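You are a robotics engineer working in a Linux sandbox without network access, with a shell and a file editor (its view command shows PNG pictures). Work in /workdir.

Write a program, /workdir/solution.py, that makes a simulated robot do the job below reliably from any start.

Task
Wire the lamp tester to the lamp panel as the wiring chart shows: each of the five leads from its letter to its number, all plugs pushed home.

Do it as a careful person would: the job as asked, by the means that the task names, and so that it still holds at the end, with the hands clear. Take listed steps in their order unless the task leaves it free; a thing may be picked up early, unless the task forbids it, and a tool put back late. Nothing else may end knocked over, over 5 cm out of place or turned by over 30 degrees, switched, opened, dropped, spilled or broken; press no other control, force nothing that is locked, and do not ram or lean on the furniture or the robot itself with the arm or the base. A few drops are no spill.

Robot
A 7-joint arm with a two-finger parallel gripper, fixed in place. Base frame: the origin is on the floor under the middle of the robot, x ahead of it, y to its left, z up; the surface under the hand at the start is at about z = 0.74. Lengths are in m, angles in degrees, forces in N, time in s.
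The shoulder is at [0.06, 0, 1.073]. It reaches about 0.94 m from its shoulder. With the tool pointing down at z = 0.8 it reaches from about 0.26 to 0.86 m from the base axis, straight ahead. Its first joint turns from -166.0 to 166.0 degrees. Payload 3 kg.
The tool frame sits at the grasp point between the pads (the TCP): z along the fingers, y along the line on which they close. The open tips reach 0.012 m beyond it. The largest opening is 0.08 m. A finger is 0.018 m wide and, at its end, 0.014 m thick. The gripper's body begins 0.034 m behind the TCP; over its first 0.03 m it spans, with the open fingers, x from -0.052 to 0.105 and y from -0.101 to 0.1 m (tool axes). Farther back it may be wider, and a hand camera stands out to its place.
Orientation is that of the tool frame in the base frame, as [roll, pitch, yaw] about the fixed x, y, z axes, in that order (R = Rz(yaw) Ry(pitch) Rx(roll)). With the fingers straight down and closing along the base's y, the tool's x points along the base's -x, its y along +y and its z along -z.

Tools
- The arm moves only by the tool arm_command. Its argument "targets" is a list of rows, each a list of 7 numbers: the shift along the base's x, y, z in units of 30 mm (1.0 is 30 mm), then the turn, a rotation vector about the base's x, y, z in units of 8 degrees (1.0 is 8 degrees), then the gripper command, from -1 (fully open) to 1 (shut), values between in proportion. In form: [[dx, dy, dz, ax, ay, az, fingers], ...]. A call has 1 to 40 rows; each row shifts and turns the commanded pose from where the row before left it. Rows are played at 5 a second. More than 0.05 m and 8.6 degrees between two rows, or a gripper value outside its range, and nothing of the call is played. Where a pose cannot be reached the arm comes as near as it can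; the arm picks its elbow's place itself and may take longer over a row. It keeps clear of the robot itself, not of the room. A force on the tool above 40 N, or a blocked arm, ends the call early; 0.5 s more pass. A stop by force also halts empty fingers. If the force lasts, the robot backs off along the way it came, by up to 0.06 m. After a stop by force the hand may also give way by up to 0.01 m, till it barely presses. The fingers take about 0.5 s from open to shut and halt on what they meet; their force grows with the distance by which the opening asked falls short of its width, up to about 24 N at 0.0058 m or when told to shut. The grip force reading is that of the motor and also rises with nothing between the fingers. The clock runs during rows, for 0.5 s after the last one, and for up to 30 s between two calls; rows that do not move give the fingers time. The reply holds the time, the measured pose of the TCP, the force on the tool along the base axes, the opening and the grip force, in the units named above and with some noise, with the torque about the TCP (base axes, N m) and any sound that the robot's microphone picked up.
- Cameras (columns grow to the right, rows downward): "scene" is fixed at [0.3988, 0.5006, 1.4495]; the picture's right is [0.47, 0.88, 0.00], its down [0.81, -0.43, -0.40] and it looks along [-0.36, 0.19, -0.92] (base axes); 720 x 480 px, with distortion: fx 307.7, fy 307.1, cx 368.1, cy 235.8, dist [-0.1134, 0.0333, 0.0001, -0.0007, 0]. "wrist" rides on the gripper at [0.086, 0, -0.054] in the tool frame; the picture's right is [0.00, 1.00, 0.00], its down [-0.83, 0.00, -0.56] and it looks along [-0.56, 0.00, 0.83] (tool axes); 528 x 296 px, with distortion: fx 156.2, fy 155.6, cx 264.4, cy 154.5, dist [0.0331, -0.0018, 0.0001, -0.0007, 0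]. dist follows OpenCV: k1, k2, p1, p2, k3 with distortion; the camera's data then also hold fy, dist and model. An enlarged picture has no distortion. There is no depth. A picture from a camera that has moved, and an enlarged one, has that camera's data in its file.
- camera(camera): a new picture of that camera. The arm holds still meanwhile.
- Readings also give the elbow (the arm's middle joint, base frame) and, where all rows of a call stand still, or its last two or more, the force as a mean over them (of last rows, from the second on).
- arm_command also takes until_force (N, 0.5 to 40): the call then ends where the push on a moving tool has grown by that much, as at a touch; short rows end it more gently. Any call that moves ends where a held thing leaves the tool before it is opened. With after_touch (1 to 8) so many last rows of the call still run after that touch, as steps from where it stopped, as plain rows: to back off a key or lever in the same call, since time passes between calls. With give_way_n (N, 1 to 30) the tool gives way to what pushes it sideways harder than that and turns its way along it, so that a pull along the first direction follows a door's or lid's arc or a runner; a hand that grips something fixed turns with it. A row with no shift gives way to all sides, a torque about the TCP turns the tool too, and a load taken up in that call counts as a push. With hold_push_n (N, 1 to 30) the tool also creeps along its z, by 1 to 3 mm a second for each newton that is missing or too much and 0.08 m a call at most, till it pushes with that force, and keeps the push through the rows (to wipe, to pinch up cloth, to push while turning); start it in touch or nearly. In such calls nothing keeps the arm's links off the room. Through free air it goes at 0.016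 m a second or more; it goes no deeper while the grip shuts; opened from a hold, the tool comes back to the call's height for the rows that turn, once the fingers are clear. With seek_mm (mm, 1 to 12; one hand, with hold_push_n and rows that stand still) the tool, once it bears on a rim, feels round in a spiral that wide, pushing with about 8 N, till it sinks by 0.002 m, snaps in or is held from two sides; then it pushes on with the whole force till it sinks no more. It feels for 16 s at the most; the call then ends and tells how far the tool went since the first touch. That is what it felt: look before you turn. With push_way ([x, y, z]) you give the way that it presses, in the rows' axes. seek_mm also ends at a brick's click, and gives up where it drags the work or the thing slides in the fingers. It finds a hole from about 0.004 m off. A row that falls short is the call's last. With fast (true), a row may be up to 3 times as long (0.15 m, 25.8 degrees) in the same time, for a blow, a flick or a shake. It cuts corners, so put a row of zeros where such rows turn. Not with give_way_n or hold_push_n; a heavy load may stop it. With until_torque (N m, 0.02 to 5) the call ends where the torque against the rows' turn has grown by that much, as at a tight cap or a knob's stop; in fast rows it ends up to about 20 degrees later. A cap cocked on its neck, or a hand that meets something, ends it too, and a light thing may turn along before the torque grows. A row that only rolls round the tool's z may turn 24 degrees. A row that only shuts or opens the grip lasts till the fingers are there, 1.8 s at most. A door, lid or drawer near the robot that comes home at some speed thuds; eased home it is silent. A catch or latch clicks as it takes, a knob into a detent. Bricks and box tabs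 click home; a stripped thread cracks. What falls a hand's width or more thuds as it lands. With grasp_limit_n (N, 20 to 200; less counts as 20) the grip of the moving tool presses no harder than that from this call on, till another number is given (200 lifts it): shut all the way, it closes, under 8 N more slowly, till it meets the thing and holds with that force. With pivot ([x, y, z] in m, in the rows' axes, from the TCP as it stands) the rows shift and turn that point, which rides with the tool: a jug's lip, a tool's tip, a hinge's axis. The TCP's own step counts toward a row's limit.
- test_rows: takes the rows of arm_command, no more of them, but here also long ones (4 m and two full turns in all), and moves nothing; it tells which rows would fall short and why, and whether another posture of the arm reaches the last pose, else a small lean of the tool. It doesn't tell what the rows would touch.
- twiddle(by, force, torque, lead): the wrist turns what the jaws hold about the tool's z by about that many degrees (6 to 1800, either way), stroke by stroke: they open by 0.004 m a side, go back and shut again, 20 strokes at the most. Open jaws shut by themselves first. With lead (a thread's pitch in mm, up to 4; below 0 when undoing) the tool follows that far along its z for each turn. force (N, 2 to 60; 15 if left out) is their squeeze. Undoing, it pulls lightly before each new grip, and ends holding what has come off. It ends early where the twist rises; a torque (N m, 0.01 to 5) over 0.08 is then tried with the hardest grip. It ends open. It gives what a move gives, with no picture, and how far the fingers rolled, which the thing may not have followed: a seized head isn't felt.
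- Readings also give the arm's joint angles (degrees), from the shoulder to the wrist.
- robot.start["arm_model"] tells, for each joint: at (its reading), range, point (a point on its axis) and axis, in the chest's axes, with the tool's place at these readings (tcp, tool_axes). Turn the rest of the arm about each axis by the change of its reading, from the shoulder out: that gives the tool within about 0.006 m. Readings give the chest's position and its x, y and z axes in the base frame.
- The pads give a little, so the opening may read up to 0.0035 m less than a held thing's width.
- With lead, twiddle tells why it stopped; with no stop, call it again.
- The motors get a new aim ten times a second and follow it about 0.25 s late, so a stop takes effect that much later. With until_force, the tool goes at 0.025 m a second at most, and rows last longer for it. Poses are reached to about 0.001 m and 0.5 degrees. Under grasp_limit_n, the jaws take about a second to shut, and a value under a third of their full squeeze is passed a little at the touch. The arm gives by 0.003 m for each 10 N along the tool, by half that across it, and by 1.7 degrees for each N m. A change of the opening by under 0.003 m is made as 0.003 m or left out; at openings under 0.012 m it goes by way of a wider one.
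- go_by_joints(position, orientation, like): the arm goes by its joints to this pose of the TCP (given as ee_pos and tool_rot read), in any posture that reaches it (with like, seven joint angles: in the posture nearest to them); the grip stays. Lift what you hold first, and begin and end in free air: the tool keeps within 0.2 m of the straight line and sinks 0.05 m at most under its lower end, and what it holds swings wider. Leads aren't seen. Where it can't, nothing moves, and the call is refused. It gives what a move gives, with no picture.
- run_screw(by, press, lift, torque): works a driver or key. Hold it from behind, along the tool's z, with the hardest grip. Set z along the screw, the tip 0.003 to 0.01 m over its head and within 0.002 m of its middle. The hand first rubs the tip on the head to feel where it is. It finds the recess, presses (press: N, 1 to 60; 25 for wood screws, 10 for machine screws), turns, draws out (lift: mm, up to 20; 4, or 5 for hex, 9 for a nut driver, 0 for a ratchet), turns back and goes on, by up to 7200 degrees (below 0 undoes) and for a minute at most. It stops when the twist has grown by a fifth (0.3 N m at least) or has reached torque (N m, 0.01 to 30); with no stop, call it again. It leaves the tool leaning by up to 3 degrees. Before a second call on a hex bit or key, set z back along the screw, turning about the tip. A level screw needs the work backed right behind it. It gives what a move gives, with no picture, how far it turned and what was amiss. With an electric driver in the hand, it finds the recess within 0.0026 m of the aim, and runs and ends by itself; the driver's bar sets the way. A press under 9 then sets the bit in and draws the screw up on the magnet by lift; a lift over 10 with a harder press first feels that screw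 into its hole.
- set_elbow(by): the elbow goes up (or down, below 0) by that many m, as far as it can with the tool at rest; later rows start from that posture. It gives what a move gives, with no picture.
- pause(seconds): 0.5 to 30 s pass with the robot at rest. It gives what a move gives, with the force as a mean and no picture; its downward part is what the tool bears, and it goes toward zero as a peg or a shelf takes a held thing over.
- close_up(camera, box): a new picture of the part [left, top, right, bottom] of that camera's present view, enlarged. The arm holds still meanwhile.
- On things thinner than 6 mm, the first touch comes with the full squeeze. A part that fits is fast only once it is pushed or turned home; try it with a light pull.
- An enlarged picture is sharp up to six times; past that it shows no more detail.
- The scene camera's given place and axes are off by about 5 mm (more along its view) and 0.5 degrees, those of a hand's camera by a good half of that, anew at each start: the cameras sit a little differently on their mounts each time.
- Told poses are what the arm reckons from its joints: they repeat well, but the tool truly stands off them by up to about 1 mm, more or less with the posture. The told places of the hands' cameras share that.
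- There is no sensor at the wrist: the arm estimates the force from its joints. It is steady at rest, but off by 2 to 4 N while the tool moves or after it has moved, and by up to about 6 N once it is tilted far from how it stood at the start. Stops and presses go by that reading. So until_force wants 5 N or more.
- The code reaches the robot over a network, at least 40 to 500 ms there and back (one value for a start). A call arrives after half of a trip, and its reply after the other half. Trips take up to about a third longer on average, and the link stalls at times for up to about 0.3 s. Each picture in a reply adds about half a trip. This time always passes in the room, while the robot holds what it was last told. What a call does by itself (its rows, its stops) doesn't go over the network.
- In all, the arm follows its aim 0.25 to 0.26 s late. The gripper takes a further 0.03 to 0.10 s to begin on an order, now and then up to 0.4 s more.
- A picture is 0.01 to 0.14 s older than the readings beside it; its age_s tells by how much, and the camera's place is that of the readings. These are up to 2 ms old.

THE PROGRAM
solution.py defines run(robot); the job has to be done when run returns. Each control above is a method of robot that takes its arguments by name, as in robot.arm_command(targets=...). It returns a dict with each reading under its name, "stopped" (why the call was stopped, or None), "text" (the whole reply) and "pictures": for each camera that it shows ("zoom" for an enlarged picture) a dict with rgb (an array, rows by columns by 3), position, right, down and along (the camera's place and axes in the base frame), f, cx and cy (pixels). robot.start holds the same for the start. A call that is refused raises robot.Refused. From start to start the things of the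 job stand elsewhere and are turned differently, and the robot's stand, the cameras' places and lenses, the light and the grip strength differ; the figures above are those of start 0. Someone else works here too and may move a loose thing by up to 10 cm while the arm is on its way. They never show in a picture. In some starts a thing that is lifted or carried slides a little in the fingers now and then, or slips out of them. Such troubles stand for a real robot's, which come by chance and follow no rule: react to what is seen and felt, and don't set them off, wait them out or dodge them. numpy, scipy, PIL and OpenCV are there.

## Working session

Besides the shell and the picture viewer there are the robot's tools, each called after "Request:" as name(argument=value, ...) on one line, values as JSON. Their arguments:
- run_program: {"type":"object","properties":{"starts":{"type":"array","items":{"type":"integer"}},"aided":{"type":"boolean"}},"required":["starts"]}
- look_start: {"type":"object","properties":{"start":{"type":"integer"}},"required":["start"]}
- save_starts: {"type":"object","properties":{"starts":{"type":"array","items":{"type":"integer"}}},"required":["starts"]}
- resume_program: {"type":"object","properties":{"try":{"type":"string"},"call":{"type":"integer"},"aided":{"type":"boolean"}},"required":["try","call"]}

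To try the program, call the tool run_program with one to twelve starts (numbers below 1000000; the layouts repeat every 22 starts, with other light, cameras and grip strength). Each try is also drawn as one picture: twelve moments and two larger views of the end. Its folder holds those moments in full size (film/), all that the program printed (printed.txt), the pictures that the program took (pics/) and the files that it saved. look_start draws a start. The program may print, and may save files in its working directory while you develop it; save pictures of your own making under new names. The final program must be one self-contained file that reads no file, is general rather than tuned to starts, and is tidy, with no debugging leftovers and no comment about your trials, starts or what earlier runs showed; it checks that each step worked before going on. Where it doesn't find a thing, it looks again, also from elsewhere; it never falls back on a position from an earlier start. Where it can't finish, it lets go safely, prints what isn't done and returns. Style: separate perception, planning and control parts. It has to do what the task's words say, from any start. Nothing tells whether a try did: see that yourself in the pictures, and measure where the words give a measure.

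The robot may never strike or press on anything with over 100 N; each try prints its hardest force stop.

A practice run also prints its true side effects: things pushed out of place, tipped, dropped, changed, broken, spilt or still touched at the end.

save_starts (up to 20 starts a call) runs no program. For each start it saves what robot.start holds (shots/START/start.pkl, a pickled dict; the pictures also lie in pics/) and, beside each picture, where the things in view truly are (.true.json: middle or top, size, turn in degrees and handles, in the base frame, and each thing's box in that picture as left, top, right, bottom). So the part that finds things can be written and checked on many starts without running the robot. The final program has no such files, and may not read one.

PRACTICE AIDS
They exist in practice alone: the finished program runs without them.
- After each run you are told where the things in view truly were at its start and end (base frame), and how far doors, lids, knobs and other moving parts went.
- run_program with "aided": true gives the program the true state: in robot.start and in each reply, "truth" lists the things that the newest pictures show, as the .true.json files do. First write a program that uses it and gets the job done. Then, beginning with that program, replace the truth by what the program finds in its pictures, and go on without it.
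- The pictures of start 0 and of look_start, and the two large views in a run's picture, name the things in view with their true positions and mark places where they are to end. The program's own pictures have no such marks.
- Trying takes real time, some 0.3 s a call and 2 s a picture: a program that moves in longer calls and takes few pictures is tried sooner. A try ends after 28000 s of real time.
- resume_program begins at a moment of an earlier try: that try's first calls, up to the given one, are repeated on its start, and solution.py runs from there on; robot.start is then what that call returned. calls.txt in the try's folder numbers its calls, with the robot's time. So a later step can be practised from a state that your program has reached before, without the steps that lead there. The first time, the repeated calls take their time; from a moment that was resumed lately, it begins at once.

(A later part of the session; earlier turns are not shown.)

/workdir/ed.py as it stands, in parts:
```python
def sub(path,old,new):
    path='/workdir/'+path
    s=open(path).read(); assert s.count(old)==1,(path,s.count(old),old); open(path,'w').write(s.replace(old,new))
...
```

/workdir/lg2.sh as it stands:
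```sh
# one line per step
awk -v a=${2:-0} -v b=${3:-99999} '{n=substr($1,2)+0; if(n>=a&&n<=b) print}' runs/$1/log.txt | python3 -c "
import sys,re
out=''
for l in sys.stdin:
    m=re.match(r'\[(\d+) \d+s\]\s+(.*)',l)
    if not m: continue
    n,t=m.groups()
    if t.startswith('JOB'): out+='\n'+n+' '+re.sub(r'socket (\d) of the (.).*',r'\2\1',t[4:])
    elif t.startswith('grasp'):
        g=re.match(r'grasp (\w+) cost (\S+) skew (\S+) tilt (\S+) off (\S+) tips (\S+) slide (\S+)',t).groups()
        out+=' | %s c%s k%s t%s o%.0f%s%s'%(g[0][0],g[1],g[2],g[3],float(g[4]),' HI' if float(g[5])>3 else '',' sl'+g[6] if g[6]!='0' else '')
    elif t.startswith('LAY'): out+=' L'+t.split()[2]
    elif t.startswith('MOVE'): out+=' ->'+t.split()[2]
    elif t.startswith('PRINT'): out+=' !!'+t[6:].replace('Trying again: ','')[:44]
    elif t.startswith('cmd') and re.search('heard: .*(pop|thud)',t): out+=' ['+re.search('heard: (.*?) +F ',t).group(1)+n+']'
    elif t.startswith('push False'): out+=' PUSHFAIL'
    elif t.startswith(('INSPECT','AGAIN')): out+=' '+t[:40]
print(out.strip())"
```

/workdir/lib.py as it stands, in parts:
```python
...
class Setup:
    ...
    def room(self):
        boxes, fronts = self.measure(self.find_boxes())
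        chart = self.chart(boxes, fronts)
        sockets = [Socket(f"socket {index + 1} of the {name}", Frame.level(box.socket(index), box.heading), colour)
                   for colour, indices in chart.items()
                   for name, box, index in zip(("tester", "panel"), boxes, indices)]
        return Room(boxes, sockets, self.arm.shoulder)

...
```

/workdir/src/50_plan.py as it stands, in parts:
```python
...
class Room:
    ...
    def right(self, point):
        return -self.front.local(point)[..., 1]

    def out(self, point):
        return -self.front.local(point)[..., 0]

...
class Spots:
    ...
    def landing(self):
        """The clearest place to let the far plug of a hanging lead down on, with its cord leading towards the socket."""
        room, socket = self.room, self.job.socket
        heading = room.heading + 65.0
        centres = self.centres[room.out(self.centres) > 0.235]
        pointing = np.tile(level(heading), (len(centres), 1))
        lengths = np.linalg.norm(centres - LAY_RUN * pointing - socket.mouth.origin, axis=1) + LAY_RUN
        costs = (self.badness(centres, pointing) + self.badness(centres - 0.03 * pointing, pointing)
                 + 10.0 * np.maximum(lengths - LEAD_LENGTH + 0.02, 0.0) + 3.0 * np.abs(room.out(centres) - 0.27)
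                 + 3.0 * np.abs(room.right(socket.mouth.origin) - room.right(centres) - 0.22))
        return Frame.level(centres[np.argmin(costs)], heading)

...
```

```bash
cd /workdir && cat src/70_work.py
```

```text
LEAST_HOLD = 0.0005


def box_points(middle, *halves):
    """The corners of a region round a middle point, given by its half edges."""
    points = np.array([middle])
    for half in halves:
        points = np.vstack([points + half, points - half])
    return points


def camera_at(point, heading, tilt, lean=0.0):
    return Pose(point, heading, tilt, lean).placing(CAMERA_PLACE, point)


class Setup:
    """Finds the boxes, measures their sockets and reads the chart."""

    SOCKET_VIEWS = [(0, 0.0, 0.16, 0.12, 0, 62, 0), (0, 0.05, 0.11, 0.15, 25, 40, 0),
                    (0, 0.0, 0.085, 0.12, 0, 30, 0), (1, -0.03, 0.16, 0.12, 0, 62, 0),
                    (1, -0.07, 0.12, 0.15, -15, 40, 15), (1, -0.02, 0.085, 0.12, 0, 30, 0)]

    def __init__(self, arm):
        self.arm = arm

    def room(self):
        boxes, fronts = self.measure(self.find_boxes())
        chart = self.chart(boxes, fronts)
        sockets = [Socket(f"socket {index + 1} of the {name}", Frame.level(box.socket(index), box.heading), colour)
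                   for colour, indices in chart.items()
                   for name, box, index in zip(("tester", "panel"), boxes, indices)]
        return Room(boxes, sockets, self.arm.shoulder)

    def panel_guesses(self):
        """Where the panel may be, by the first pictures and then by looks round the bench."""
        guesses = [find_panel(View(picture)) for picture in self.arm.robot.start["pictures"].values()]
        yield max(guesses, key=lambda guess: guess[1])
        for azimuth in (55.0, 25.0, 80.0, -5.0):
            if self.arm.move(Pose(0.48 * level(azimuth) + 1.08 * UP, azimuth + 90.0, 38.0)):
                yield find_panel(self.arm.look())

    def find_boxes(self):
        for panel, score in self.panel_guesses():
            for out, height in ((0.12, 0.36), (0.06, 0.32)) if score > 0.55 else ():
                middle = panel.centre - 0.11 * panel.right
                self.arm.move(camera_at(middle - out * panel.inward + height * UP, panel.heading, 45.0))
                view = self.arm.look(box_points(middle + 0.05 * UP + 0.04 * panel.inward,
                                                0.36 * panel.right, 0.12 * panel.inward))
                panel = find_panel(view)[0] or panel
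                tester = find_tester(view, panel)
                if tester is not None:
                    return [tester, panel]
        raise Trouble("the tester and the panel were not found")

    def measure(self, boxes):
        """Looks at the sockets from several sides, which also tells how the camera sits."""
        arm = self.arm
        for nudge in (0.0, 0.015, -0.015):
            sightings, fronts, misfit = [], {}, np.inf
            for number, right, out, up, turn, tilt, lean in self.SOCKET_VIEWS:
                box = boxes[number]
                eye = box.centre + (right + nudge) * box.right - out * box.inward + up * UP
                arm.go(camera_at(eye, box.heading + turn, tilt, lean))
                view = arm.look(box_points(box.centre + 0.012 * UP, 0.105 * box.right, 0.035 * UP))
                pixels = find_sockets(view, box)
                if len(pixels) >= 3:
                    sightings.append((view.picture, number, pixels))
                    fronts.setdefault(number, view.picture)
                    arm.mount, boxes, misfit = adjust(sightings, boxes)
            if len(sightings) >= 5 and misfit < 0.8:
                return boxes, [View(fronts[number], arm.mount) for number in range(2)]
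        raise Trouble("the sockets could not be measured")

    def chart(self, boxes, fronts):
        """For each colour, the indices of its sockets on the tester and on the panel."""
        labels = [socket_labels(view, box) for view, box in zip(fronts, boxes)]
        box, middle = boxes[0], (boxes[0].centre + boxes[1].centre) / 2
        for right, out, height in ((0.0, 0.08, 0.26), (-0.06, 0.04, 0.30), (0.06, 0.12, 0.22)):
            self.arm.go(camera_at(middle + right * box.right - out * box.inward + height * UP, box.heading, 80.0))
            view = self.arm.look(box_points(middle + 0.26 * box.inward + 0.08 * UP, 0.26 * box.right,
                                            0.13 * UP + 0.07 * box.inward))
            chart = read_chart(view, labels)
            if chart is not None:
                return chart
        raise Trouble("the wiring chart could not be read")


class Wiring:
    """Takes the plugs one by one and pushes them home."""

    SURVEY_SPOTS = [(0.02, 0.17, 0.31, 23.0), (-0.1, 0.16, 0.28, 20.0), (0.13, 0.16, 0.28, 20.0),
                    (0.02, 0.26, 0.24, 45.0)]
    MOST_STEPS, MOST_FAILURES = 80, 14

    def __init__(self, arm, room):
        self.arm, self.room = arm, room
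        self.planner = Planner(room)
        self.hue = None
        self.way_down = None
        self.failures = 0

    def run(self):
        for _ in range(self.MOST_STEPS):
            if self.failures == self.MOST_FAILURES:
                break
            try:
                complete = len(self.room.filled) == len(self.room.sockets)
                if self.arm.heard("pop") or complete:
                    if self.inspect() and complete:
                        return self.look_down(self.room.spot(0.0, 0.17), 0.31, self.room.heading)
                else:
                    self.do_next()
                self.failures = 0
            except (Trouble, self.arm.robot.Refused) as trouble:
                self.failures += 1
                print(f"Trying again: {trouble}.")
                self.let_go()
        raise Trouble("too many steps went wrong")

    # ---- looking

    def travel(self, *poses):
        """Goes to the poses by way of a height that clears the boxes."""
        room = self.room
        above = [room.raised(pose, max(TRAVEL_HEIGHT, pose.position[2] - room.bench))
                 for pose in (self.arm.pose, poses[0])]
        self.arm.go(*above, *poses)

    def look_down(self, point, height, heading, tilt=USUAL_TILT):
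        """Brings the camera that high over the point, or as nearly over it as the arm reaches."""
        upright = camera_at(point + height * UP, max(heading, heading_of(point) + 55.0), tilt)
        target = upright.frame.local(point)
        pose = self.room.leaning(lambda lean: replace(upright, lean=lean).placing(target, point))
        if pose is None:
            raise Trouble("a place to look from is out of reach")
        self.travel(pose)

    def survey(self, right, out, height, tilt):
        """The whole bench in front of the boxes, seen from over that spot."""
        room = self.room
        self.arm.grip(0.02)
        self.look_down(room.spot(right, out), height, room.heading, tilt)
        middle = room.spot(0.02, 0.175, CORD_RADIUS)
        view = self.arm.look(box_points(middle, 0.29 * level(room.heading + 90.0), 0.185 * level(room.heading)))
        bench = BenchMap(view, Sheet.flat(middle, room.heading, 0.62, 0.39, 0.001), room)
        self.hue = bench.hue
        return bench

    def close_look(self, plug):
        """The bench round a plug, seen from right above it, and that plug as it lies now, or None."""
        room = self.room
        heading = room.heading + np.clip(wrap(plug.heading - room.heading), -20.0, 45.0)
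        plug = replace(plug, centre=room.spot(room.right(plug.centre), room.out(plug.centre), PLUG_RADIUS + 0.001))
        self.look_down(plug.centre, 0.191, heading)
        middle = plug.at(-0.01)
        view = self.arm.look(box_points(middle, 0.07 * level(heading), 0.1 * level(heading + 90.0)))
        bench = BenchMap(view, Sheet.flat(middle, heading, 0.22, 0.18, 0.0005), room, self.hue)

        def distance(other):
            return np.linalg.norm(other.centre - plug.centre)
        near = [other for other in bench.plugs(plug.colour) if distance(other) < 0.02]
        return bench, max(near, key=lambda other: other.score - 15.0 * distance(other), default=None)

    def look_at(self, plug):
        return self.arm.look(plug.at(block_corners((-0.034, -0.012, -0.006), (0.034, 0.012, 0.006))))

    def gauge(self, expected, spans, in_hand=False):
        """Measures a plug from near by: how it differs from what is expected, and its colour."""
        view = self.look_at(self.arm.frame.carrying(expected) if in_hand else expected)
        gauge = PlugGauge(view, view.hand[0].carrying(expected) if in_hand else expected)
        terms, score = gauge.fit(spans)
        return terms, colour_of(top_colours(view, gauge.moved(terms), 0.002, 0.012)) if score > 0.3 else None

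    # ---- one plug from the bench

    def find_job(self):
        """The view of the bench and the next job. Where that is unsure, or none has worked, it looks from elsewhere."""
        spots, found = self.SURVEY_SPOTS, []
        for n in range(len(spots)):
            bench = self.survey(*spots[(self.failures // 2 + n) % len(spots)])
            job = self.planner.next_job(bench)
            if job is not None and self.planner.is_sure(job):
                return bench, job
            found += [(bench, job)] if job else []
        if not found:
            raise Trouble("no loose plug is in view")
        return max(found, key=lambda sight: self.planner.trust(sight[1].plug))

    def do_next(self):
        """Plugs in one plug, or moves it to where that can be done."""
        bench, job = self.find_job()
        self.planner.attempts.append(job.plug)
        near, plug = self.close_look(job.plug)
        if plug is None:
            self.planner.phantoms.append(job.plug)
            if job.plug.score < 0.7 or job.plug.count_in(self.planner.phantoms) < 2:
                raise Trouble(f"the {job.plug.colour} plug is not where it was seen")
        for grasp, pose in self.planner.ways(job, bench, near, plug)[:20]:
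            if self.arm.in_reach(self.room.raised(grasp.entry, TRAVEL_HEIGHT), grasp.entry, grasp.pose):
                landing = Spots(self.room, bench, job).landing() if job.afresh else None
                self.take(grasp)
                return self.plug_in(grasp, job.socket, landing) if pose is None else self.move_plug(grasp, pose)
        raise Trouble(f"there is no way to take the {job.plug.colour} plug")

    def take(self, grasp):
        """Comes down on the lead and closes the fingers on it."""
        arm = self.arm
        self.planner.tried.append(grasp.entry)
        arm.grip(grasp.opening)
        self.travel(grasp.entry.shifted(0.02 * UP))
        arm.settle()
        arm.move(grasp.entry, stride=0.004, until_force=8.0)
        if arm.position[2] > grasp.entry.position[2] + 0.002:
            raise Trouble(f"the fingers met something above the {grasp.plug.colour} plug")
        slide = grasp.pose.position - grasp.entry.position
        if slide.any() and not arm.move(arm.pose.shifted(slide), stride=0.004, until_force=8.0):
            raise Trouble(f"the fingers met something beside the {grasp.plug.colour} plug")
        arm.grip(0.0)
        self.check_hold(grasp.plug.colour, grasp.on_cord)
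        if not grasp.on_cord:
            self.check_alone(grasp)

    def check_alone(self, grasp):
        """Makes sure that no other cord lies on the plug between the pads."""
        middle = grasp.lying.local(grasp.pose.position)[0]
        colours = top_colours(self.look_at(grasp.lying), grasp.lying, max(middle - 0.006, -0.012), min(middle + 0.01, 0.012))
        if np.mean([colour_of(rgb) != grasp.plug.colour for rgb in colours]) > 0.18:
            raise Trouble(f"another cord lies on the {grasp.plug.colour} plug")

    def check_hold(self, colour, on_cord=False):
        least, most = (LEAST_HOLD, 0.0085) if on_cord else (0.0098, 0.0132)
        if not least < self.arm.width < most:
            raise Trouble(f"the {colour} lead is not held properly")

    def carry(self, grasp, *poses):
        moved = self.arm.move(*poses, stride=0.015, turn=5.0)
        self.check_hold(grasp.plug.colour, grasp.on_cord)
        if not moved:
            raise Trouble(f"the {grasp.plug.colour} lead could not be carried")

    def lift(self, grasp, height):
        """The poses that draw the plug back from under what lies ahead of it, and raise it."""
        room = self.room
        start = grasp.pose.shifted(0.004 * UP)
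        drawn = start.shifted(0.006 * UP - grasp.draw * level(heading_of(grasp.lying.axes[:, 0])))
        if not room.free(drawn, 0.012):
            drawn = start
        drawn = drawn.shifted(level(room.heading) * min(room.out(drawn.position) - 0.075, 0.0))
        self.way_down = room.raised(drawn, start.position[2] - room.bench)
        return start, drawn, room.raised(drawn, height)

    def move_plug(self, grasp, pose):
        room = self.room
        self.planner.moved[grasp.plug.colour] += 1
        height = grasp.pose.position[2] - room.bench + (0.016 if grasp.on_cord else 0.025)
        self.carry(grasp, *self.lift(grasp, height), room.raised(pose, height), pose.shifted(0.008 * UP))
        self.arm.move(pose, stride=0.004, until_force=8.0)
        self.release(0.0)

    def lay_afresh(self, grasp, landing):
        """Lifts the lead till it hangs free, nose up so that other cords slip off, and lets its far plug down."""
        room, steep = self.room, grasp.pose.tilt + 45.0
        over = room.spot(room.right(grasp.pose.position), np.clip(room.out(grasp.pose.position), 0.13, 0.25))
        self.carry(grasp, *self.lift(grasp, CARRY_HEIGHT), room.aloft(over, 0.13, steep))
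        self.carry(grasp, room.aloft(over - 0.06 * level(room.heading), HANG_HEIGHT + 0.07, steep))
        self.carry(grasp, room.aloft(landing.origin, HANG_HEIGHT + 0.06, steep))
        self.carry(grasp, room.aloft(landing.origin, HANG_HEIGHT, steep))
        self.carry(grasp, room.aloft(landing.at([-LAY_RUN - 0.04, 0.0, 0.0]), HANG_HEIGHT - LAY_RUN, steep))

    def plug_in(self, grasp, socket, landing):
        arm, room = self.arm, self.room
        held = grasp.held
        held = replace(held, origin=held.origin + arm.axes.T @ UP * (grasp.pose.position[2] - arm.position[2]))
        inward = level(socket.heading)
        above = self.home(socket, held).shifted(-0.05 * inward + (CARRY_HEIGHT - SOCKET_HEIGHT) * UP)
        if landing is None:
            self.carry(grasp, *self.lift(grasp, above.position[2] - room.bench), above)
        else:
            self.lay_afresh(grasp, landing)
            self.carry(grasp, above.shifted(0.06 * UP - 0.05 * inward), above)
        for attempt in range(3):
            held = self.measure_held(held, socket.colour)
            if self.insert(socket, held, feel=attempt > 0):
                break
            self.carry(grasp, arm.pose.shifted(-0.03 * inward), above)
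        else:
            raise Trouble(f"the plug does not go into {socket.name}")
        socket.filled = True
        self.release(0.004)
        self.see_home(socket)

    # ---- at a socket

    def home(self, socket, held):
        pose = self.room.plugging(socket, held)
        if pose is None:
            raise Trouble(f"{socket.name} is out of reach")
        return pose

    def measure_held(self, held, colour):
        """Where the plug truly is in the fingers. Height and pitch are seen less sharply than the rest."""
        terms, seen = self.gauge(held, (0.009, 0.0015, 0.006, 16.0, 2.0), in_hand=True)
        if seen != colour:
            raise Trouble(f"what the fingers hold is not a {colour} plug")
        ahead, _, up, pitch, _ = terms
        up = up + 0.001 if abs(up + 0.0015) > 0.0012 else -0.0005
        return held.carrying(PlugGauge.change(np.array([ahead, 0.0, up, pitch * (abs(pitch) > 1.5), 0.0])))

    def insert(self, socket, held, feel):
        """Brings the pin before the socket and pushes; tells whether it snapped in."""
        arm = self.arm
        home, inward = self.home(socket, held), level(socket.heading)
        before = home.shifted(-0.017 * inward)
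        arm.go(self.room.raised(before, arm.pose.position[2] - self.room.bench), before, stride=0.012)
        arm.settle()
        arm.heard("snap")
        if feel:
            arm.move(home.shifted(-0.006 * inward), stride=0.0012, until_force=6.0)
            arm.send([arm.row()] * 3, hold_push_n=22.0, seek_mm=4.0, push_way=inward.tolist())
            arm.take_over([home])
        else:
            self.push(home, inward)
        self.check_hold(socket.colour)
        return arm.heard("snap")

    def push(self, home, inward):
        if self.arm.move(home.shifted(OVERTRAVEL * inward), stride=0.0012, until_force=26.0):
            self.arm.ease()

    def release(self, back):
        arm = self.arm
        self.way_down = None
        arm.grip(0.02)
        arm.go(arm.pose.shifted(0.02 * UP - back * level(self.room.heading)), stride=0.01)

    def gap(self, socket):
        """How far the plug in a socket stands short of home; None where there is none."""
        self.look_down(socket.mouth.at([-0.03, 0.0, 0.0]), 0.158, socket.heading)
        terms, seen = self.gauge(socket.plug(0.003), (0.005, 0.002, 0.004, 3.0, 2.0))
        return 0.003 - terms[0] if seen == socket.colour else None

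    def see_home(self, socket):
        """Looks at a plug in its socket and pushes it again if need be; tells whether all was well."""
        for attempt in range(3):
            gap = self.gap(socket)
            socket.filled = gap is not None
            if gap is None or gap < 0.0015:
                return socket.filled and attempt == 0
            self.push_again(socket, gap)
        return False

    def push_again(self, socket, gap):
        arm = self.arm
        home, inward = self.home(socket, USUAL_HOLD), level(socket.heading)
        pose = home.shifted(-gap * inward)
        arm.grip(0.02)
        self.travel(pose.shifted(0.02 * UP))
        arm.settle()
        if arm.move(pose, stride=0.004, until_force=8.0):
            arm.grip(0.0)
            socket.filled = arm.width > 0.008
            self.push(home, inward)
        self.release(0.004)

    def inspect(self):
        """Looks at all the plugs that should be in; tells whether all was well."""
        sockets = sorted(self.room.filled, key=lambda socket: self.room.right(socket.mouth.origin))
        return all([self.see_home(socket) for socket in sockets])

    def let_go(self):
        """Lays down what the fingers still hold, and raises the hand clear."""
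        arm, room = self.arm, self.room
        if self.way_down is not None and arm.width > LEAST_HOLD:
            clear = arm.pose.shifted(level(room.heading) * min(room.out(arm.position) - 0.075, 0.0))
            height = max(clear.position[2], self.way_down.position[2] + 0.02) - room.bench
            arm.move(clear, room.raised(clear, height), room.raised(self.way_down, height), stride=0.015, turn=5.0)
            arm.move(room.raised(arm.pose, self.way_down.position[2] - room.bench), stride=0.005, until_force=8.0)
        self.way_down = None
        arm.grip(0.022)
        if not arm.move(room.raised(arm.pose, max(TRAVEL_HEIGHT, arm.position[2] - room.bench)), stride=0.015):
            arm.move(replace(arm.pose, position=room.spot(0.0, 0.17, 0.2)), stride=0.015)


def run(robot):
    arm, room = Arm(robot), None
    try:
        room = Setup(arm).room()
        Wiring(arm, room).run()
        print("All five leads are plugged in as the chart shows.")
    except (Trouble, robot.Refused) as trouble:
        missing = [socket.name for socket in room.sockets if not socket.filled] if room else ["all sockets"]
        print(f"Not done: {trouble}. Without a plug: {', '.join(missing) or 'none, but not all are seen home'}.")
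```

```bash
cd /workdir && sed -n 160,275p src/50_plan.py
```

```text
            gaps = np.minimum(gaps, np.hypot(aside, np.maximum(-ahead - 0.05, 0.0)) - 0.012)
        return ramp(-gaps.min(-1), -0.035, -0.018)

    def is_cramped(self, socket):
        """Whether the hand has to lean so far at the socket that other plugs would be in its way."""
        pose, others = self.plugging(socket), [other for other in self.sockets if other is not socket]
        return pose is not None and self.clearance(pose, 0.02, others) < 0.004


@dataclass
class Grasp:
    """A way to take hold of a lead at or near one of its plugs.

    The open fingers come down at entry and slide from there to pose, which pushes crossing
    cords and neighbours off the plug. lying is where the plug is taken to be once the pads have lined it up,
    or once its cord is drawn straight. It is drawn back by draw before it is lifted. along is
    how far along the cord the fingers are from the plug, or 0 where they take the plug itself.
    """
    plug: Plug
    entry: Pose
    pose: Pose
    opening: float
    lying: Frame
    draw: float
    cost: float
    along: float = 0.0

    @property
    def on_cord(self):
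        return self.along > 0.0

    @property
    def held(self):
        """The plug in the tool frame."""
        return self.pose.frame.holding(self.lying)


class Grasps:
    """The ways to take one plug, rated by what lies round it and by what has been tried there."""

    def __init__(self, room, bench, plug, tried):
        self.room, self.bench, self.plug, self.tried = room, bench, plug, tried
        loose = not bench.hanging[plug.colour].any()
        self.cord = bench.cord(plug.colour, plug.at(BOOT_END), plug.heading + 180.0, 0.36 if loose else 0.24)
        own = (bench.stroke(plug.at(np.array([-0.010, 0.020])), 0.018) | bench.stroke(self.cord[:60], 0.008)
               | bench.stroke(np.vstack([plug.at(-0.010), self.cord[:2]]), 0.012))
        pin = bench.stroke(plug.at(np.array([0.017, 0.023])), 0.008)
        shades = {colour: lead * ~pin for colour, lead in bench.leads.items()}
        shades[plug.colour] = bench.plumbed(plug.colour, bench.shades[plug.colour] * ~own)
        leads = np.max(list(shades.values()), axis=0)
        hanging = np.max([shades[colour] * (bench.hanging[colour] > 0.01) for colour in COLOURS], axis=0)
        bulky = bench.opened((leads > 0.5) | (bench.foreign & ~own), 0.009)
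        bulky |= (bench.grey > 0.5) & (bench.distances(bulky) < 0.012) & ~own & bench.top
        spine = bench.stroke(plug.at(np.array([BOOT_END - 0.004, 0.012])), 0.005)
        riding = np.max([shade * (bench.distances(bench.opened(shade > 0.5, 0.002) & spine) < 0.03)
                         for shade in shades.values()], axis=0)
        self.body_layers = np.float32([leads, hanging, bulky, riding, 0.0 * leads])
        harmful = np.max([shade for colour, shade in shades.items() if colour != plug.colour or not loose], axis=0)
        self.cord_layers = np.float32([harmful, hanging, bulky, riding, bench.leads[plug.colour]])
        aheads = np.arange(0.0, 0.0341, 0.002)
        across = np.array([bench.read(leads, plug.at(aheads, left)) for left in (-0.005, 0.0, 0.005)])
        self.foremost_crossing = aheads[across.mean(0) > 0.25].max(initial=-1.0)

    def clutter(self, layers, point, heading, tilt, opening, tips, slide=0.0):
        """What would get under the fingers, which costs up to 1, or between them, which costs 3.

        The layers show leads, cords that hang from sockets, bulky things, cords that ride on the plug
        and the cord that is to be taken.
        """
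        outer = opening / 2 + 0.016
        ahead, aside = np.meshgrid(np.arange(-0.024 - slide, 0.0181, 0.001), np.arange(-outer, outer, 0.001))
        points = Frame.level(point, heading).at(np.dstack([ahead, aside, 0.0 * ahead]))
        cells = self.bench.sheet.cells(points).astype(np.float32)
        leads, hanging, bulky, riding, taken = (cv2.remap(layer, cells, None, cv2.INTER_LINEAR) for layer in layers)

        def within(height, swept=0.0):
            back, front = pad_span(tilt, height)
            return (ahead > back - swept - 0.0015) & (ahead < front + 0.0015)
        areas, weights = np.transpose([
            (leads[within(0.003)].sum() / 20.0, 1.0 if tips < 0.004 else 0.15),
            (taken[within(0.003) & (np.abs(aside) > opening / 2)].sum() / 20.0, 0.7),
            (leads[within(0.003, slide)].sum() / 60.0, 0.1 * (slide > 0.0)),
            (leads[within(0.014) & (np.abs(aside) < 0.005)].sum() / 20.0, 3.0),
            (hanging[within(0.028)].sum() / 25.0, 0.4),
            (hanging[within(0.028) & (np.abs(aside) < opening / 2 + 0.002)].sum() / 20.0, 2.0),
            (riding[within(0.014) & (np.abs(aside) < opening / 2 + 0.002)].sum() / 20.0, 2.0),
            (bulky[within(0.014)].sum() / 20.0, 3.0),
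            (bulky[within(0.014, slide)].sum() / 200.0, 0.2 * (slide > 0.0))])
        return float((np.minimum(areas, 1.0) + 0.05 * areas) @ weights)

    def pose(self, point, heading, tilt, tips):
        position = np.array([*point[:2], self.room.bench + tips + pad_drop(tilt)])
        return Pose(position, self.room.unwound(heading, point), tilt)

    def repetition(self, pose):
        """What it costs that grasps like this one have been tried before."""
        return sum(0.5 * np.exp(-(np.linalg.norm(old.position - pose.position) / 0.006) ** 2
                                - ((old.heading - pose.heading) / 25.0) ** 2) for old in self.tried)

    def on_body(self, offset, skew, tilt, tips, cost, slide=0.0):
        plug, slant = self.plug, (skew + 90.0) % 180.0 - 90.0
        angle = np.radians(abs(slant))
        opening = 2 * (PLUG_RADIUS / np.cos(angle) + 0.014 * np.tan(angle) + 0.004)
        pose = self.pose(plug.at(offset), plug.heading + skew, tilt, tips)
        entry = pose.shifted(slide * level(plug.heading))
        lying = Frame.level(plug.at(offset) - offset * level(plug.heading + slant), plug.heading + slant)
        cost += (self.clutter(self.body_layers, plug.at(offset + slide), pose.heading, tilt, opening, tips, slide)
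                 + self.repetition(entry) + 0.4 * angle + 0.2 * (tips > LOW_TIPS) + 2.0 * ramp(-plug.score, -0.75, -0.55))
        draw = 0.036 if self.foremost_crossing > offset + slide else 0.008
        return Grasp(plug, entry, pose, opening, lying, draw, cost)

    def on_cord(self, index, skew, tilt):
        """The fingers open just wide enough for the piece of cord that passes between them."""
        plug, piece = self.plug, self.cord[max(index - 3, 0):index + 4]
        across = Frame.level(self.cord[index], heading_of(piece[0] - piece[-1]) + skew)
        aside = across.local(piece)[:, 1]
```

```bash
cd /workdir && cat src/40_leads.py; cat ev.py mont.py ed.py; ls runs | tail -30
```

```text
# ---- the leads on the bench -----------------------------------------------------------

def mat_hue(rgb):
    """The hue of the blue mat, which tells the picture's colour cast."""
    red, blue = hue_logs(rgb)
    bluish = (red < -0.22) & (red > -0.8) & (blue > 0.08) & (blue < 0.42) & (rgb[..., 1] > 40)
    if bluish.sum() < 200:
        raise Trouble("the bench's mat is not in view")
    return np.array([np.median(red[bluish]), np.median(blue[bluish])])


def lead_shades(rgb, hue, spread):
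    """How much each pixel looks like each lead, and like the mat, from 0 to 1."""
    red, blue = np.subtract(hue_logs(rgb), hue[:, None, None])
    mat = ramp(-np.abs(red), -0.2, -0.12) * ramp(-np.abs(blue), -0.14, -0.08)
    weight = mat.astype(np.float32) + 1e-4
    around = (cv2.GaussianBlur(rgb * weight[..., None], (0, 0), spread)
              / cv2.GaussianBlur(weight, (0, 0), spread)[..., None])
    brighter = np.log((rgb + 6.0) / (around + 6.0))
    shades = {
        "red": ramp(red, 0.5, 0.8) * ramp(blue + 0.5 * red, -0.15, 0.05),
        "yellow": ramp(-blue, 0.35, 0.65) * ramp(red, 0.0, 0.15) * ramp(-blue - 0.5 * red, 0.1, 0.3),
        "green": ramp(-blue, 0.15, 0.45) * ramp(-red, -0.05, 0.1),
        "blue": ramp(blue, 0.07, 0.2) * ramp(-np.abs(red), -0.55, -0.4) * ramp(rgb[..., 2], 35, 55),
        "white": (ramp(brighter[..., 0], 0.25, 0.55) * ramp(brighter[..., 2], -0.2, -0.05)
                  * ramp(red, 0.1, 0.25) * ramp(-red, -0.7, -0.58) * ramp(blue, -0.48, -0.38)),
    }
    return {name: shade.astype(np.float32) for name, shade in shades.items()}, mat


@dataclass
class Plug:
    """A plug that lies on the bench: the middle of its body, and where its pin points."""
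    colour: str
    centre: np.ndarray
    heading: float
    score: float = 0.0

    def at(self, ahead, left=0.0):
        return (self.centre + np.multiply.outer(ahead, level(self.heading))
                + np.multiply.outer(left, level(self.heading + 90.0)))

    @property
    def frame(self):
        return Frame.level(self.centre, self.heading)

    def count_in(self, plugs):
        """How many of those plugs have this one's colour and lay about here."""
        return sum(other.colour == self.colour and np.linalg.norm(other.centre - self.centre) < 0.015
                   for other in plugs)


def patch(ahead, aside, step=0.001):
    """Sample points (ahead, aside) over a range of each: first the left half, then the right."""
    along = np.arange(ahead[0], ahead[1] + 1e-6, 2 * step)
    across = np.arange(aside[0], aside[1] + 1e-6, step)
    return np.stack(np.meshgrid(along, np.concatenate([across, -across]))).reshape(2, -1)


PLUG_BODY = patch((-0.013, 0.013), (0.0005, 0.0055))
PLUG_FLANKS = patch((-0.013, 0.013), (0.007, 0.010))
PLUG_SHOULDERS = patch((-0.023, -0.016), (0.0055, 0.0085))
PLUG_PIN = patch((0.017, 0.021), (0.0005, 0.0015))
PLUG_NOSE = np.hstack([patch((0.0155, 0.0215), (0.0035, 0.0065)), patch((0.026, 0.032), (0.0005, 0.0015))])
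PLUG_TAIL = np.hstack([patch((-0.023, -0.015), (0.0005, 0.0025)), patch((-0.036, -0.024), (0.0005, 0.0005))])
PLUG_AROUND = patch((-0.024, 0.024), (0.010, 0.018), 0.004)


class BenchMap:
    """What lies on the bench in front of the boxes, seen from above in one view."""

    def __init__(self, view, sheet, room, hue=None):
        self.sheet, self.eye = sheet, view.position
        self.points = points = sheet.points()
        rgb, self.seen = view.sample(points)
        self.seen &= ~view.behind_hand(points)
        for box in room.boxes:
            self.seen &= ~hidden(view.position, points, Frame.level(box.centre, box.heading),
                                 (-0.002, -BOX_LENGTH / 2 - 0.002, -0.1),
                                 (1.0, BOX_LENGTH / 2 + 0.002, BOX_HEIGHT - SOCKET_HEIGHT))
        for socket in room.filled:
            self.seen &= ~hidden(view.position, points, socket.mouth, (-0.036, -0.008, -0.006), (0.0, 0.008, 0.006))
        self.hue = mat_hue(rgb[self.seen]) if hue is None else hue
        shades, mat = lead_shades(rgb, self.hue, 0.008 / sheet.cell)
        self.mat = (mat > 0.5) & self.seen
        self.top = self.bench_top()
        self.shades = {name: shade * self.seen for name, shade in shades.items()}
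        self.shades["white"] *= self.top
        plain = np.max(list(self.shades.values()), axis=0) < 0.5
        self.foreign = self.opened(self.top & self.seen & ~self.mat & plain & (rgb.max(-1) > 50), 0.005)
        red, blue = hue_logs(rgb)
        self.grey = ramp(-np.hypot(red - self.hue[0] - 0.42, blue - self.hue[1] + 0.22), -0.36, -0.24)
        self.rgb = rgb
        self.in_front = np.abs(room.right(points)) < BOX_LENGTH + 0.04
        self.hanging = {colour: np.zeros(sheet.shape) for colour in COLOURS}
        for socket in room.filled:
            reach = np.linalg.norm((points - socket.mouth.origin)[..., :2], axis=-1)
            rise = (socket.mouth.origin[2] - sheet.middle[2]) * ramp(-reach, -SAG_END, -SAG_START)
            self.hanging[socket.colour] = np.maximum(self.hanging[socket.colour], rise)
        self.leads = {colour: self.plumbed(colour, shade) for colour, shade in self.shades.items()}

    def shown(self, points):
        """Where points above the map show on it."""
        share = (self.eye[2] - self.sheet.middle[2]) / (self.eye[2] - points[..., 2:])
        return self.eye + share * (points - self.eye)

    def plumbed(self, colour, shade):
        """A lead's shade, moved to the cells over which its cord hangs from its sockets."""
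        rise = self.hanging[colour]
        return self.read(shade, self.shown(self.points + rise[..., None] * UP)) if rise.any() else shade

    def cord_gaps(self, colour):
        """How far each cell lies from the cords of the other leads that are plugged in."""
        cords = np.zeros(self.sheet.shape, bool)
        for other, lead in self.leads.items():
            if other != colour and self.hanging[other].any():
                for part in blobs(self.opened(lead > 0.5, 0.002) & self.in_front):
                    cords[part[:, 1], part[:, 0]] |= np.ptp(part, axis=0).max() * self.sheet.cell > 0.015
        return self.distances(cords)

    def disc(self, width):
        return cv2.getStructuringElement(cv2.MORPH_ELLIPSE, (int(round(width / self.sheet.cell)) | 1,) * 2)

    def opened(self, mask, width):
        """The parts of a mask that are at least that wide."""
        return cv2.morphologyEx(mask.astype(np.uint8), cv2.MORPH_OPEN, self.disc(width)) > 0

    def distances(self, mask):
        """How far each cell lies from the mask."""
        return cv2.distanceTransform((~mask).astype(np.uint8), cv2.DIST_L2, 5) * self.sheet.cell

    def stroke(self, points, width):
        """The cells along a line of that width through the points."""
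        mask = np.zeros(self.sheet.shape, np.uint8)
        cv2.polylines(mask, [np.round(self.sheet.cells(points)).astype(np.int32)], False, 1,
                      int(round(width / self.sheet.cell)))
        return mask > 0

    def bench_top(self):
        """The cells over the bench: the hull of the mat, a little inside its edges."""
        solid = self.opened(self.mat, 0.012).astype(np.uint8)
        top = np.zeros(self.sheet.shape, np.uint8)
        if solid.any():
            cv2.fillConvexPoly(top, cv2.convexHull(cv2.findNonZero(solid)), 1)
        return cv2.erode(top, self.disc(0.004)) > 0

    def read(self, layer, points):
        """A layer's values at a list or a two-dimensional array of points."""
        cells = self.sheet.cells(points).astype(np.float32)
        values = cv2.remap(np.asarray(layer, np.float32), cells.reshape(len(cells), -1, 2), None, cv2.INTER_LINEAR)
        return values.reshape(cells.shape[:-1])

    def others(self, colour):
        return np.max([shade for name, shade in self.shades.items() if name != colour], axis=0)

    def plugs(self, colour):
        """What may be plugs of that colour, best first. An unclear one has to show its cord."""
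        own, plugs = self.shades[colour], []
        others = np.maximum(self.others(colour), ~self.seen)
        for _ in range(4):
            solid = cv2.GaussianBlur(own, (0, 0), 0.0035 / self.sheet.cell)
            peaks = (solid > 0.55) & (solid == ndimage.maximum_filter(solid, int(0.012 / self.sheet.cell)))
            cells = sorted((part.mean(0) for part in blobs(peaks)), key=lambda cell: -solid[int(cell[1]), int(cell[0])])
            found = [self.fit_plug(colour, own, np.maximum(own, 0.55 * others), self.sheet.points(cell))
                     for cell in cells[:6]]
            found = [plug for plug in found if self.read(self.seen, plug.at(np.array([-0.01, 0.0, 0.01]))).mean() > 0.5]
            found = [plug for plug in found if plug.score > 0.8 or plug.score > 0.4
                     and len(self.cord(colour, plug.at(BOOT_END), plug.heading + 180.0, 0.08)) > 5]
            if not found:
                break
            plugs.append(max(found, key=lambda plug: plug.score))
            taken = self.stroke(plugs[-1].at(np.array([-0.016, 0.009])), 0.016)
            own, others = own * ~taken, others * ~taken
        return sorted(plugs, key=lambda plug: -plug.score)

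    def fit_plug(self, colour, own, covered, near):
        def likeness(centres, headings):
            turn = np.radians(headings)[:, None]

            def samples(layer, part):
                x = centres[:, :1] + part[0] * np.cos(turn) - part[1] * np.sin(turn)
                y = centres[:, 1:2] + part[0] * np.sin(turn) + part[1] * np.cos(turn)
                return self.read(layer, np.stack([x, y, np.zeros_like(x)], -1))

            def mean(layer, part):
                return samples(layer, part).mean(1)

            def sides(part):
                """A plug may lie against its twin on one side, but hardly on both."""
                return np.sort(samples(own, part).reshape(len(turn), 2, -1).mean(2)) @ [0.75, 0.25]
            body = mean(covered, PLUG_BODY) * (0.5 + 0.4 * mean(covered, PLUG_TAIL) + 0.1 * mean(self.grey, PLUG_PIN))
            return (body - 0.5 * sides(PLUG_FLANKS) - 0.25 * sides(PLUG_SHOULDERS) - 0.35 * mean(own, PLUG_NOSE)
                    - 0.7 * mean(self.foreign, PLUG_AROUND))

        def best(trials):
            scores = likeness(np.array([t[0] for t in trials]), np.array([t[1] for t in trials]))
            return Plug(colour, *trials[int(scores.argmax())], float(scores.max()))

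        plug = best([(near + level(heading) * ahead + level(heading + 90.0) * left, heading)
                     for heading in range(0, 360, 12) for ahead in np.arange(-0.012, 0.0121, 0.004)
                     for left in (0.0, -0.004, 0.004)])
        for step in (1.0, 1.0, 0.5, 0.25):
            plug = best([(plug.at(0.002 * step * a, 0.001 * step * b), plug.heading + 4.0 * step * c)
                         for a in (0, -1, 1) for b in (0, -1, 1) for c in (0, -1, 1)])
        return plug

    def cord(self, colour, start, heading, length):
        """The line that a cord takes from a point on, in steps of 4 mm, as far as it shows."""
        own = cv2.GaussianBlur(self.shades[colour], (0, 0), 0.001 / self.sheet.cell)
        layer = np.maximum(own, 0.3 * np.maximum(self.others(colour), ~self.seen))
        bends = np.array([0.0, -4.0, 4.0, -9.0, 9.0, -16.0, 16.0])
        lines, headings, scores = start[None, None], np.array([heading], float), np.zeros(1)
        for _ in range(int(length / 0.004)):
            turned = (headings[:, None] + bends).ravel()
            step = 0.004 * np.column_stack([np.cos(np.radians(turned)), np.sin(np.radians(turned)), 0 * turned])
            ends = np.repeat(lines[:, -1], len(bends), 0) + step
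            gains = (scores[:, None] - (bends / 30.0) ** 2).ravel() + self.read(layer, ends)
            keep = np.argsort(-gains)[:60]
            lines = np.concatenate([lines[keep // len(bends)], ends[keep, None]], 1)
            headings, scores = turned[keep], gains[keep]
        shown = np.cumsum(self.read(own, lines[0]) - 0.3)
        return lines[0][:int(shown.argmax()) + 1]


def hidden(eye, points, frame, low, high):
    """Which points a block, given by its corners in a frame, hides from the eye or stands on."""
    start = frame.local(eye)
    way = frame.local(points) - start
    way = np.where(np.abs(way) < 1e-9, 1e-9, way)
    first, second = (low - start) / way, (high - start) / way
    enter, leave = np.minimum(first, second).max(-1), np.maximum(first, second).min(-1)
    return (enter < leave) & (enter < 1.0)


"""Plug detection against truth over recorded maps."""
from lib import *
from cam import *
import pickle,sys,glob,time
CH=dict(red=(0, 1), yellow=(1, 0), green=(2, 3), blue=(3, 4), white=(4, 2))
def load(f):
    D=pickle.load(open(f+'/D.pkl','rb')); boxes=[Box(*b) for b in D['boxes']]
    for n,p,h,sh,filled,hue,truth in D['maps']:
        sockets=[Socket(nm+str(k+1),Frame.level(b.socket(k),b.heading),c) for c,ix in CH.items() for nm,b,k in zip('TP',boxes,ix)]
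        for s,x in zip(sockets,filled): s.filled=x
        room=Room(boxes,sockets,np.array([.06,0,1.073]))
        if sh[4]==.001: sh=(room.spot(.02,.175,CORD_RADIUS),sh[1],sh[2],(310,195),.001)
        S=Sheet(sh[0],sh[1],sh[2],2*sh[3][0]*sh[4],2*sh[3][1]*sh[4],sh[4])
        def mk(p=p,h=h,S=S,room=room,hue=hue): return BenchMap(View(p,D['mount'],(Frame(h[0],h[1]),h[2])),S,room,hue)
        yield n,room,mk,truth,sh[4]
def one(a):
    f,lim=a; out=[]
    for n,room,mk,truth,cell in load(f):
        if n>lim or not truth: continue
        m=mk()
        for c in COLOURS:
            if all(s.filled for s in room.ends(c)): continue
            T=[t for t in truth if t['name']==c+' plug' and t['centre'][2]<0.765]
            P=m.plugs(c)[:sum(not s.filled for s in room.ends(c))]; used=set()
            for t in T:
                x=np.array(t['centre']); 
                if not m.read(ndimage.minimum_filter(m.seen,int(.03/cell)),x[None])[0]>.5: continue
                if cell<.001 and np.linalg.norm((x-m.sheet.middle)[:2])>.05: continue
                d=[np.linalg.norm((p.centre-x)[:2]) for p in P]
                if d and min(d)<.007:
                    k=int(np.argmin(d)); used.add(k); out.append(('ok',f,n,cell,c,P[k].score,d[k],abs((t['yaw']-P[k].heading)%180-90),x))
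                else: out.append(('miss',f,n,cell,c,0,0,0,x))
            for k,p in enumerate(P):
                if k not in used and all(np.linalg.norm((p.centre-t['centre'])[:2])>.007 for t in T) and (cell>=.001 or np.linalg.norm((p.centre-m.sheet.middle)[:2])<.05): out.append(('false',f,n,cell,c,p.score,0,0,p.centre))
    return out
if __name__=='__main__':
    from multiprocessing import Pool
    jobs=[(f'runs/{a.split(":")[0]}',int(a.split(':')[1]) if ':' in a else 9999) for a in sys.argv[1:]]
    R=sum(Pool(2).map(one,jobs,1),[]); pickle.dump(R,open('v/ev.pkl','wb'))
    for cell in (.001,.0005):
        r=[x for x in R if x[3]==cell]; ok=[x for x in r if x[0]=='ok']
        print(cell,Counter(x[0] for x in r),'score pct',np.percentile([x[5] for x in ok],[1,5,25,50]).round(2),'err',np.percentile([x[6]*1e3 for x in ok],[50,95,100]).round(1),'ang',np.percentile([x[7] for x in ok],[50,95,100]).round(1))
        for kind in ('miss','false'):
            print('  ',kind,' '.join(f"{x[1][10:]}:{x[2]}{x[4][0]}{x[5]:.2f}".replace('start','').replace('0.00','') for x in sorted([x for x in r if x[0]==kind],key=lambda x:-x[5])[:24]))
import sys,cv2,numpy as np
out=sys.argv[1]; cols=int(sys.argv[2]); sc=float(sys.argv[3]); ims=[cv2.imread(f) for f in sys.argv[4:]]
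h=max(i.shape[0] for i in ims); w=max(i.shape[1] for i in ims)
L=[]
for i,f in zip(ims,sys.argv[4:]):
    c=np.zeros((h,w,3),np.uint8); c[:i.shape[0],:i.shape[1]]=i
    c=cv2.resize(c,None,fx=sc,fy=sc,interpolation=cv2.INTER_CUBIC if sc>=1 else cv2.INTER_AREA)
    cv2.putText(c,f.split('/')[-1][:-4],(3,14),0,0.45,(255,0,255),1); L.append(c)
while len(L)%cols: L.append(L[0]*0)
cv2.imwrite(out,np.vstack([np.hstack(L[i:i+cols]) for i in range(0,len(L),cols)]))
def sub(path,old,new):
    path='/workdir/'+path
    s=open(path).read(); assert s.count(old)==1,(path,s.count(old),old); open(path,'w').write(s.replace(old,new))
def between(path,a,b,new):
    path='/workdir/'+path
    s=open(path).read(); i=s.index(a); j=s.index(b,i) if b else len(s); open(path,'w').write(s[:i]+new+s[j:])
021_start14
021_start15
021_start16
021_start18
021_start20
021_start21
022_start22
022_start23
022_start24
022_start25
022_start28
022_start29
022_start31
022_start36
022_start37
022_start38
022_start40
022_start42
023_start45
023_start48
023_start49
023_start50
023_start51
023_start52
023_start53
023_start58
023_start60
023_start61
023_start62
023_start64
```

```bash
cd /workdir && python3 - <<'E'
from ed import *
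sub('src/50_plan.py',"centres = self.centres[room.out(self.centres) > 0.235]","centres = self.centres[(room.out(self.centres) > 0.235) & (room.right(self.centres) < 0.03)]")
E
sh mk.sh; python3 -c "import solution"
```

```text
(no output)
```

Request:
run_program(starts=[53,62], aided=true)

```text
start 53: the program ran to its end; ended at 69 s after 57 calls; force stops 0; side effects: none; picture: runs/024_start53/film.png
truly, at the start (base frame, m): green lead middle [0.269, 0.252, 0.743]; green plug middle [0.163, 0.322, 0.746], turned -133.0 degrees; green plug middle [0.193, 0.354, 0.746], turned -133.0 degrees; white lead middle [0.333, 0.371, 0.744]; white plug middle [0.214, 0.411, 0.746], turned -115.0 degrees; white plug middle [0.234, 0.451, 0.746], turned -121.0 degrees; red lead middle [0.409, 0.334, 0.744]; red plug middle [0.317, 0.418, 0.746], turned -151.0 degrees; red plug middle [0.353, 0.451, 0.746], turned -146.0 degrees; blue lead middle [0.365, 0.415, 0.743]; blue plug middle [0.279, 0.509, 0.746], turned -144.0 degrees; blue plug middle [0.317, 0.532, 0.746], turned -146.0 degrees; yellow lead middle [0.525, 0.392, 0.743]; yellow plug middle [0.468, 0.505, 0.746], turned -163.0 degrees; yellow plug middle [0.51, 0.518, 0.746], turned -163.0 degrees; wiring chart middle [0.029, 0.743, 0.873], turned 46.0 degrees
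truly, at the end (base frame, m): green lead middle [0.269, 0.252, 0.743]; green plug middle [0.163, 0.322, 0.746], turned -133.0 degrees; green plug middle [0.193, 0.354, 0.746], turned -133.0 degrees; white lead middle [0.333, 0.371, 0.744]; white plug middle [0.214, 0.411, 0.746], turned -115.0 degrees; white plug middle [0.234, 0.451, 0.746], turned -121.0 degrees; red lead middle [0.409, 0.334, 0.744]; red plug middle [0.317, 0.418, 0.746], turned -151.0 degrees; red plug middle [0.353, 0.451, 0.746], turned -146.0 degrees; blue lead middle [0.365, 0.415, 0.743]; blue plug middle [0.279, 0.509, 0.746], turned -144.0 degrees; blue plug middle [0.317, 0.532, 0.746], turned -146.0 degrees; yellow lead middle [0.525, 0.392, 0.743]; yellow plug middle [0.468, 0.505, 0.746], turned -163.0 degrees; yellow plug middle [0.51, 0.518, 0.746], turned -163.0 degrees; brake washer middle [0.558, 0.637, 0.744], turned 45.0 degrees
Not done: the sockets could not be measured. Without a plug: all sockets.

start 62: the program ran to its end; ended at 744 s after 447 calls; force stops 0; side effects: none; picture: runs/024_start62/film.png
truly, at the start (base frame, m): green lead middle [0.176, 0.343, 0.743]; green plug middle [0.071, 0.413, 0.746], turned -134.0 degrees; green plug middle [0.101, 0.445, 0.746], turned -134.0 degrees; white lead middle [0.254, 0.388, 0.743]; white plug middle [0.157, 0.469, 0.746], turned -140.0 degrees; white plug middle [0.19, 0.498, 0.746], turned -140.0 degrees; red lead middle [0.26, 0.503, 0.743]; red plug middle [0.168, 0.59, 0.746], turned -143.0 degrees; red plug middle [0.203, 0.616, 0.746], turned -143.0 degrees; blue lead middle [0.406, 0.542, 0.743]; blue plug middle [0.289, 0.591, 0.746], turned -122.0 degrees; blue plug middle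 [0.313, 0.628, 0.746], turned -122.0 degrees; yellow lead middle [0.354, 0.594, 0.743]; yellow plug middle [0.234, 0.651, 0.746], turned -126.0 degrees; yellow plug middle [0.27, 0.678, 0.746], turned -117.0 degrees
truly, at the end (base frame, m): green lead middle [0.228, 0.567, 0.771]; green plug middle [0.251, 0.733, 0.78], turned -135.0 degrees; green plug middle [0.065, 0.546, 0.78], turned 46.0 degrees; white lead middle [0.257, 0.571, 0.759]; white plug middle [0.118, 0.6, 0.78], turned -135.0 degrees; white plug middle [0.224, 0.706, 0.78], turned -135.0 degrees; red lead middle [0.173, 0.513, 0.762]; red plug middle [0.198, 0.679, 0.78], turned -134.0 degrees; red plug middle [0.011, 0.493, 0.78], turned 47.0 degrees; blue lead middle [0.259, 0.594, 0.76]; blue plug middle [0.091, 0.573, 0.78], turned -135.0 degrees; blue plug middle [0.278, 0.76, 0.78], turned -135.0 degrees; yellow lead middle [0.185, 0.504, 0.761]; yellow plug middle [0.038, 0.52, 0.781], turned -133.0 degrees; yellow plug middle [0.17, 0.652, 0.78], turned -136.0 degrees; brake washer middle [0.453, 0.742, 0.744], turned 45.0 degrees
All five leads are plugged in as the chart shows.
filled 10 calls 447 real 1355
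```

```bash
cd /workdir && cat runs/024_start53/log.txt | cut -c1-250; ls runs/024_start53 runs/024_start53/pics | head -80; sh lg2.sh 024_start62; grep -a film runs/024_start62/log.txt | cut -c1-200
```

```text
[57 68s] PRINT Not done: the sockets could not be measured. Without a plug: all sockets. w None
[57 68s] END real 80
runs/024_start53:
D.pkl
calls.txt
film
film.png
log.txt
pics
printed.txt
solution.py

runs/024_start53/pics:
000_scene.json
000_scene.png
000_wrist.json
000_wrist.png
004_zoom.json
004_zoom.png
007_zoom.json
007_zoom.png
011_zoom.json
011_zoom.png
015_zoom.json
015_zoom.png
018_zoom.json
018_zoom.png
022_zoom.json
022_zoom.png
025_zoom.json
025_zoom.png
029_zoom.json
029_zoom.png
032_zoom.json
032_zoom.png
036_zoom.json
036_zoom.png
039_zoom.json
039_zoom.png
043_zoom.json
043_zoom.png
046_zoom.json
046_zoom.png
050_zoom.json
050_zoom.png
053_zoom.json
053_zoom.png
057_zoom.json
057_zoom.png
060_zoom.json
060_zoom.png
064_zoom.json
064_zoom.png
067_zoom.json
067_zoom.png
31 red(103,53)h-8s0.94 p2 | b c0.00 k0 t29 o-6 L(93,270)
70 red(106,302)h103s0.91 t1 | b c0.00 k0 t29 o-6
99 yellow(240,63)h18s0.92 p1 | b c0.00 k0 t29 o-6 L(93,270)
138 yellow(114,294)h86s0.94 t2 | b c0.04 k0 t29 o-8
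168 blue(204,118)h21s0.90 p5 | b c0.67 k12 t29 o-6 sl31 L(83,260)
207 blue(119,311)h82s0.82 t4 | b c0.00 k0 t29 o-6
237 white(53,136)h-5s0.94 p3 | b c0.00 k0 t29 o-6 L(3,250)
275 white(7,260)h77s0.94 t5 | b c0.00 k0 t29 o-6
301 green(-94,110)h2s0.85 p4 | b c0.00 k0 t29 o-6 L(93,270)
335 green(124,285)h89s0.93 t3 | b c0.01 k0 t29 o-6 AGAIN socket 1 of the tester 0.002251557 AGAIN socket 2 of the panel 0.0017115048 INSPECT False INSPECT True !!All five leads are plugged in as the chart s
[45 66s]   film (103,130) 0.13 [('r', '(104,120)', 0.127), ('r', '(148,63)', 0.006)]
[47 73s]   film (104,190) 0.538 [('r', '(103,178)', 0.536), ('r', '(104,240)', 0.088)]
[49 75s]   film (94,270) 0.529 [('r', '(93,259)', 0.526), ('r', '(113,232)', 0.082)]
[51 77s]   film (93,270) 0.469 [('r', '(93,259)', 0.466), ('r', '(104,272)', 0.023)]
[53 81s]   film (238,338) 0.347 [('r', '(238,326)', 0.345), ('r', '(119,296)', 0.006)]
[113 192s]   film (240,130) 0.13 [('y', '(194,60)', 0.006), ('y', '(240,119)', 0.127)]
[115 199s]   film (240,189) 0.539 [('y', '(223,171)', 0.09), ('y', '(240,178)', 0.536)]
[117 202s]   film (93,269) 0.529 [('y', '(84,317)', 0.079), ('y', '(93,257)', 0.526)]
[119 204s]   film (92,269) 0.469 [('y', '(85,261)', 0.023), ('y', '(93,257)', 0.466)]
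[121 208s]   film (237,337) 0.349 [('y', '(112,303)', 0.007), ('y', '(237,326)', 0.345)]
[185 322s]   film (204,130) 0.13 [('b', '(188,161)', 0.006), ('b', '(204,118)', 0.127)]
[187 329s]   film (204,189) 0.538 [('b', '(192,173)', 0.09), ('b', '(205,178)', 0.536)]
[189 332s]   film (81,260) 0.529 [('b', '(72,344)', 0.083), ('b', '(82,248)', 0.526)]
[191 334s]   film (81,259) 0.469 [('b', '(91,312)', 0.024), ('b', '(82,248)', 0.466)]
[193 338s]   film (227,327) 0.348 [('b', '(116,320)', 0.007), ('b', '(226,315)', 0.345)]
[250 442s]   film (54,144) 0.13 [('w', '(11,134)', 0.006), ('w', '(54,132)', 0.127)]
[252 449s]   film (54,203) 0.539 [('w', '(49,229)', 0.092), ('w', '(55,192)', 0.536)]
[254 451s]   film (3,249) 0.529 [('w', '(-20,270)', 0.083), ('w', '(3,238)', 0.526)]
[256 453s]   film (3,250) 0.469 [('w', '(-15,269)', 0.024), ('w', '(3,238)', 0.466)]
[258 457s]   film (147,317) 0.348 [('w', '(7,273)', 0.008), ('w', '(147,306)', 0.345)]
[313 554s]   film (-88,131) 0.13 [('g', '(-88,120)', 0.127), ('g', '(-46,112)', 0.006)]
[315 560s]   film (-89,190) 0.539 [('g', '(-89,179)', 0.536), ('g', '(-85,216)', 0.094)]
[317 564s]   film (94,270) 0.528 [('g', '(94,260)', 0.526), ('g', '(129,233)', 0.09)]
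[319 566s]   film (94,270) 0.469 [('g', '(94,260)', 0.466), ('g', '(74,347)', 0.029)]
[321 570s]   film (238,338) 0.348 [('g', '(238,328)', 0.345), ('g', '(133,278)', 0.006)]
```

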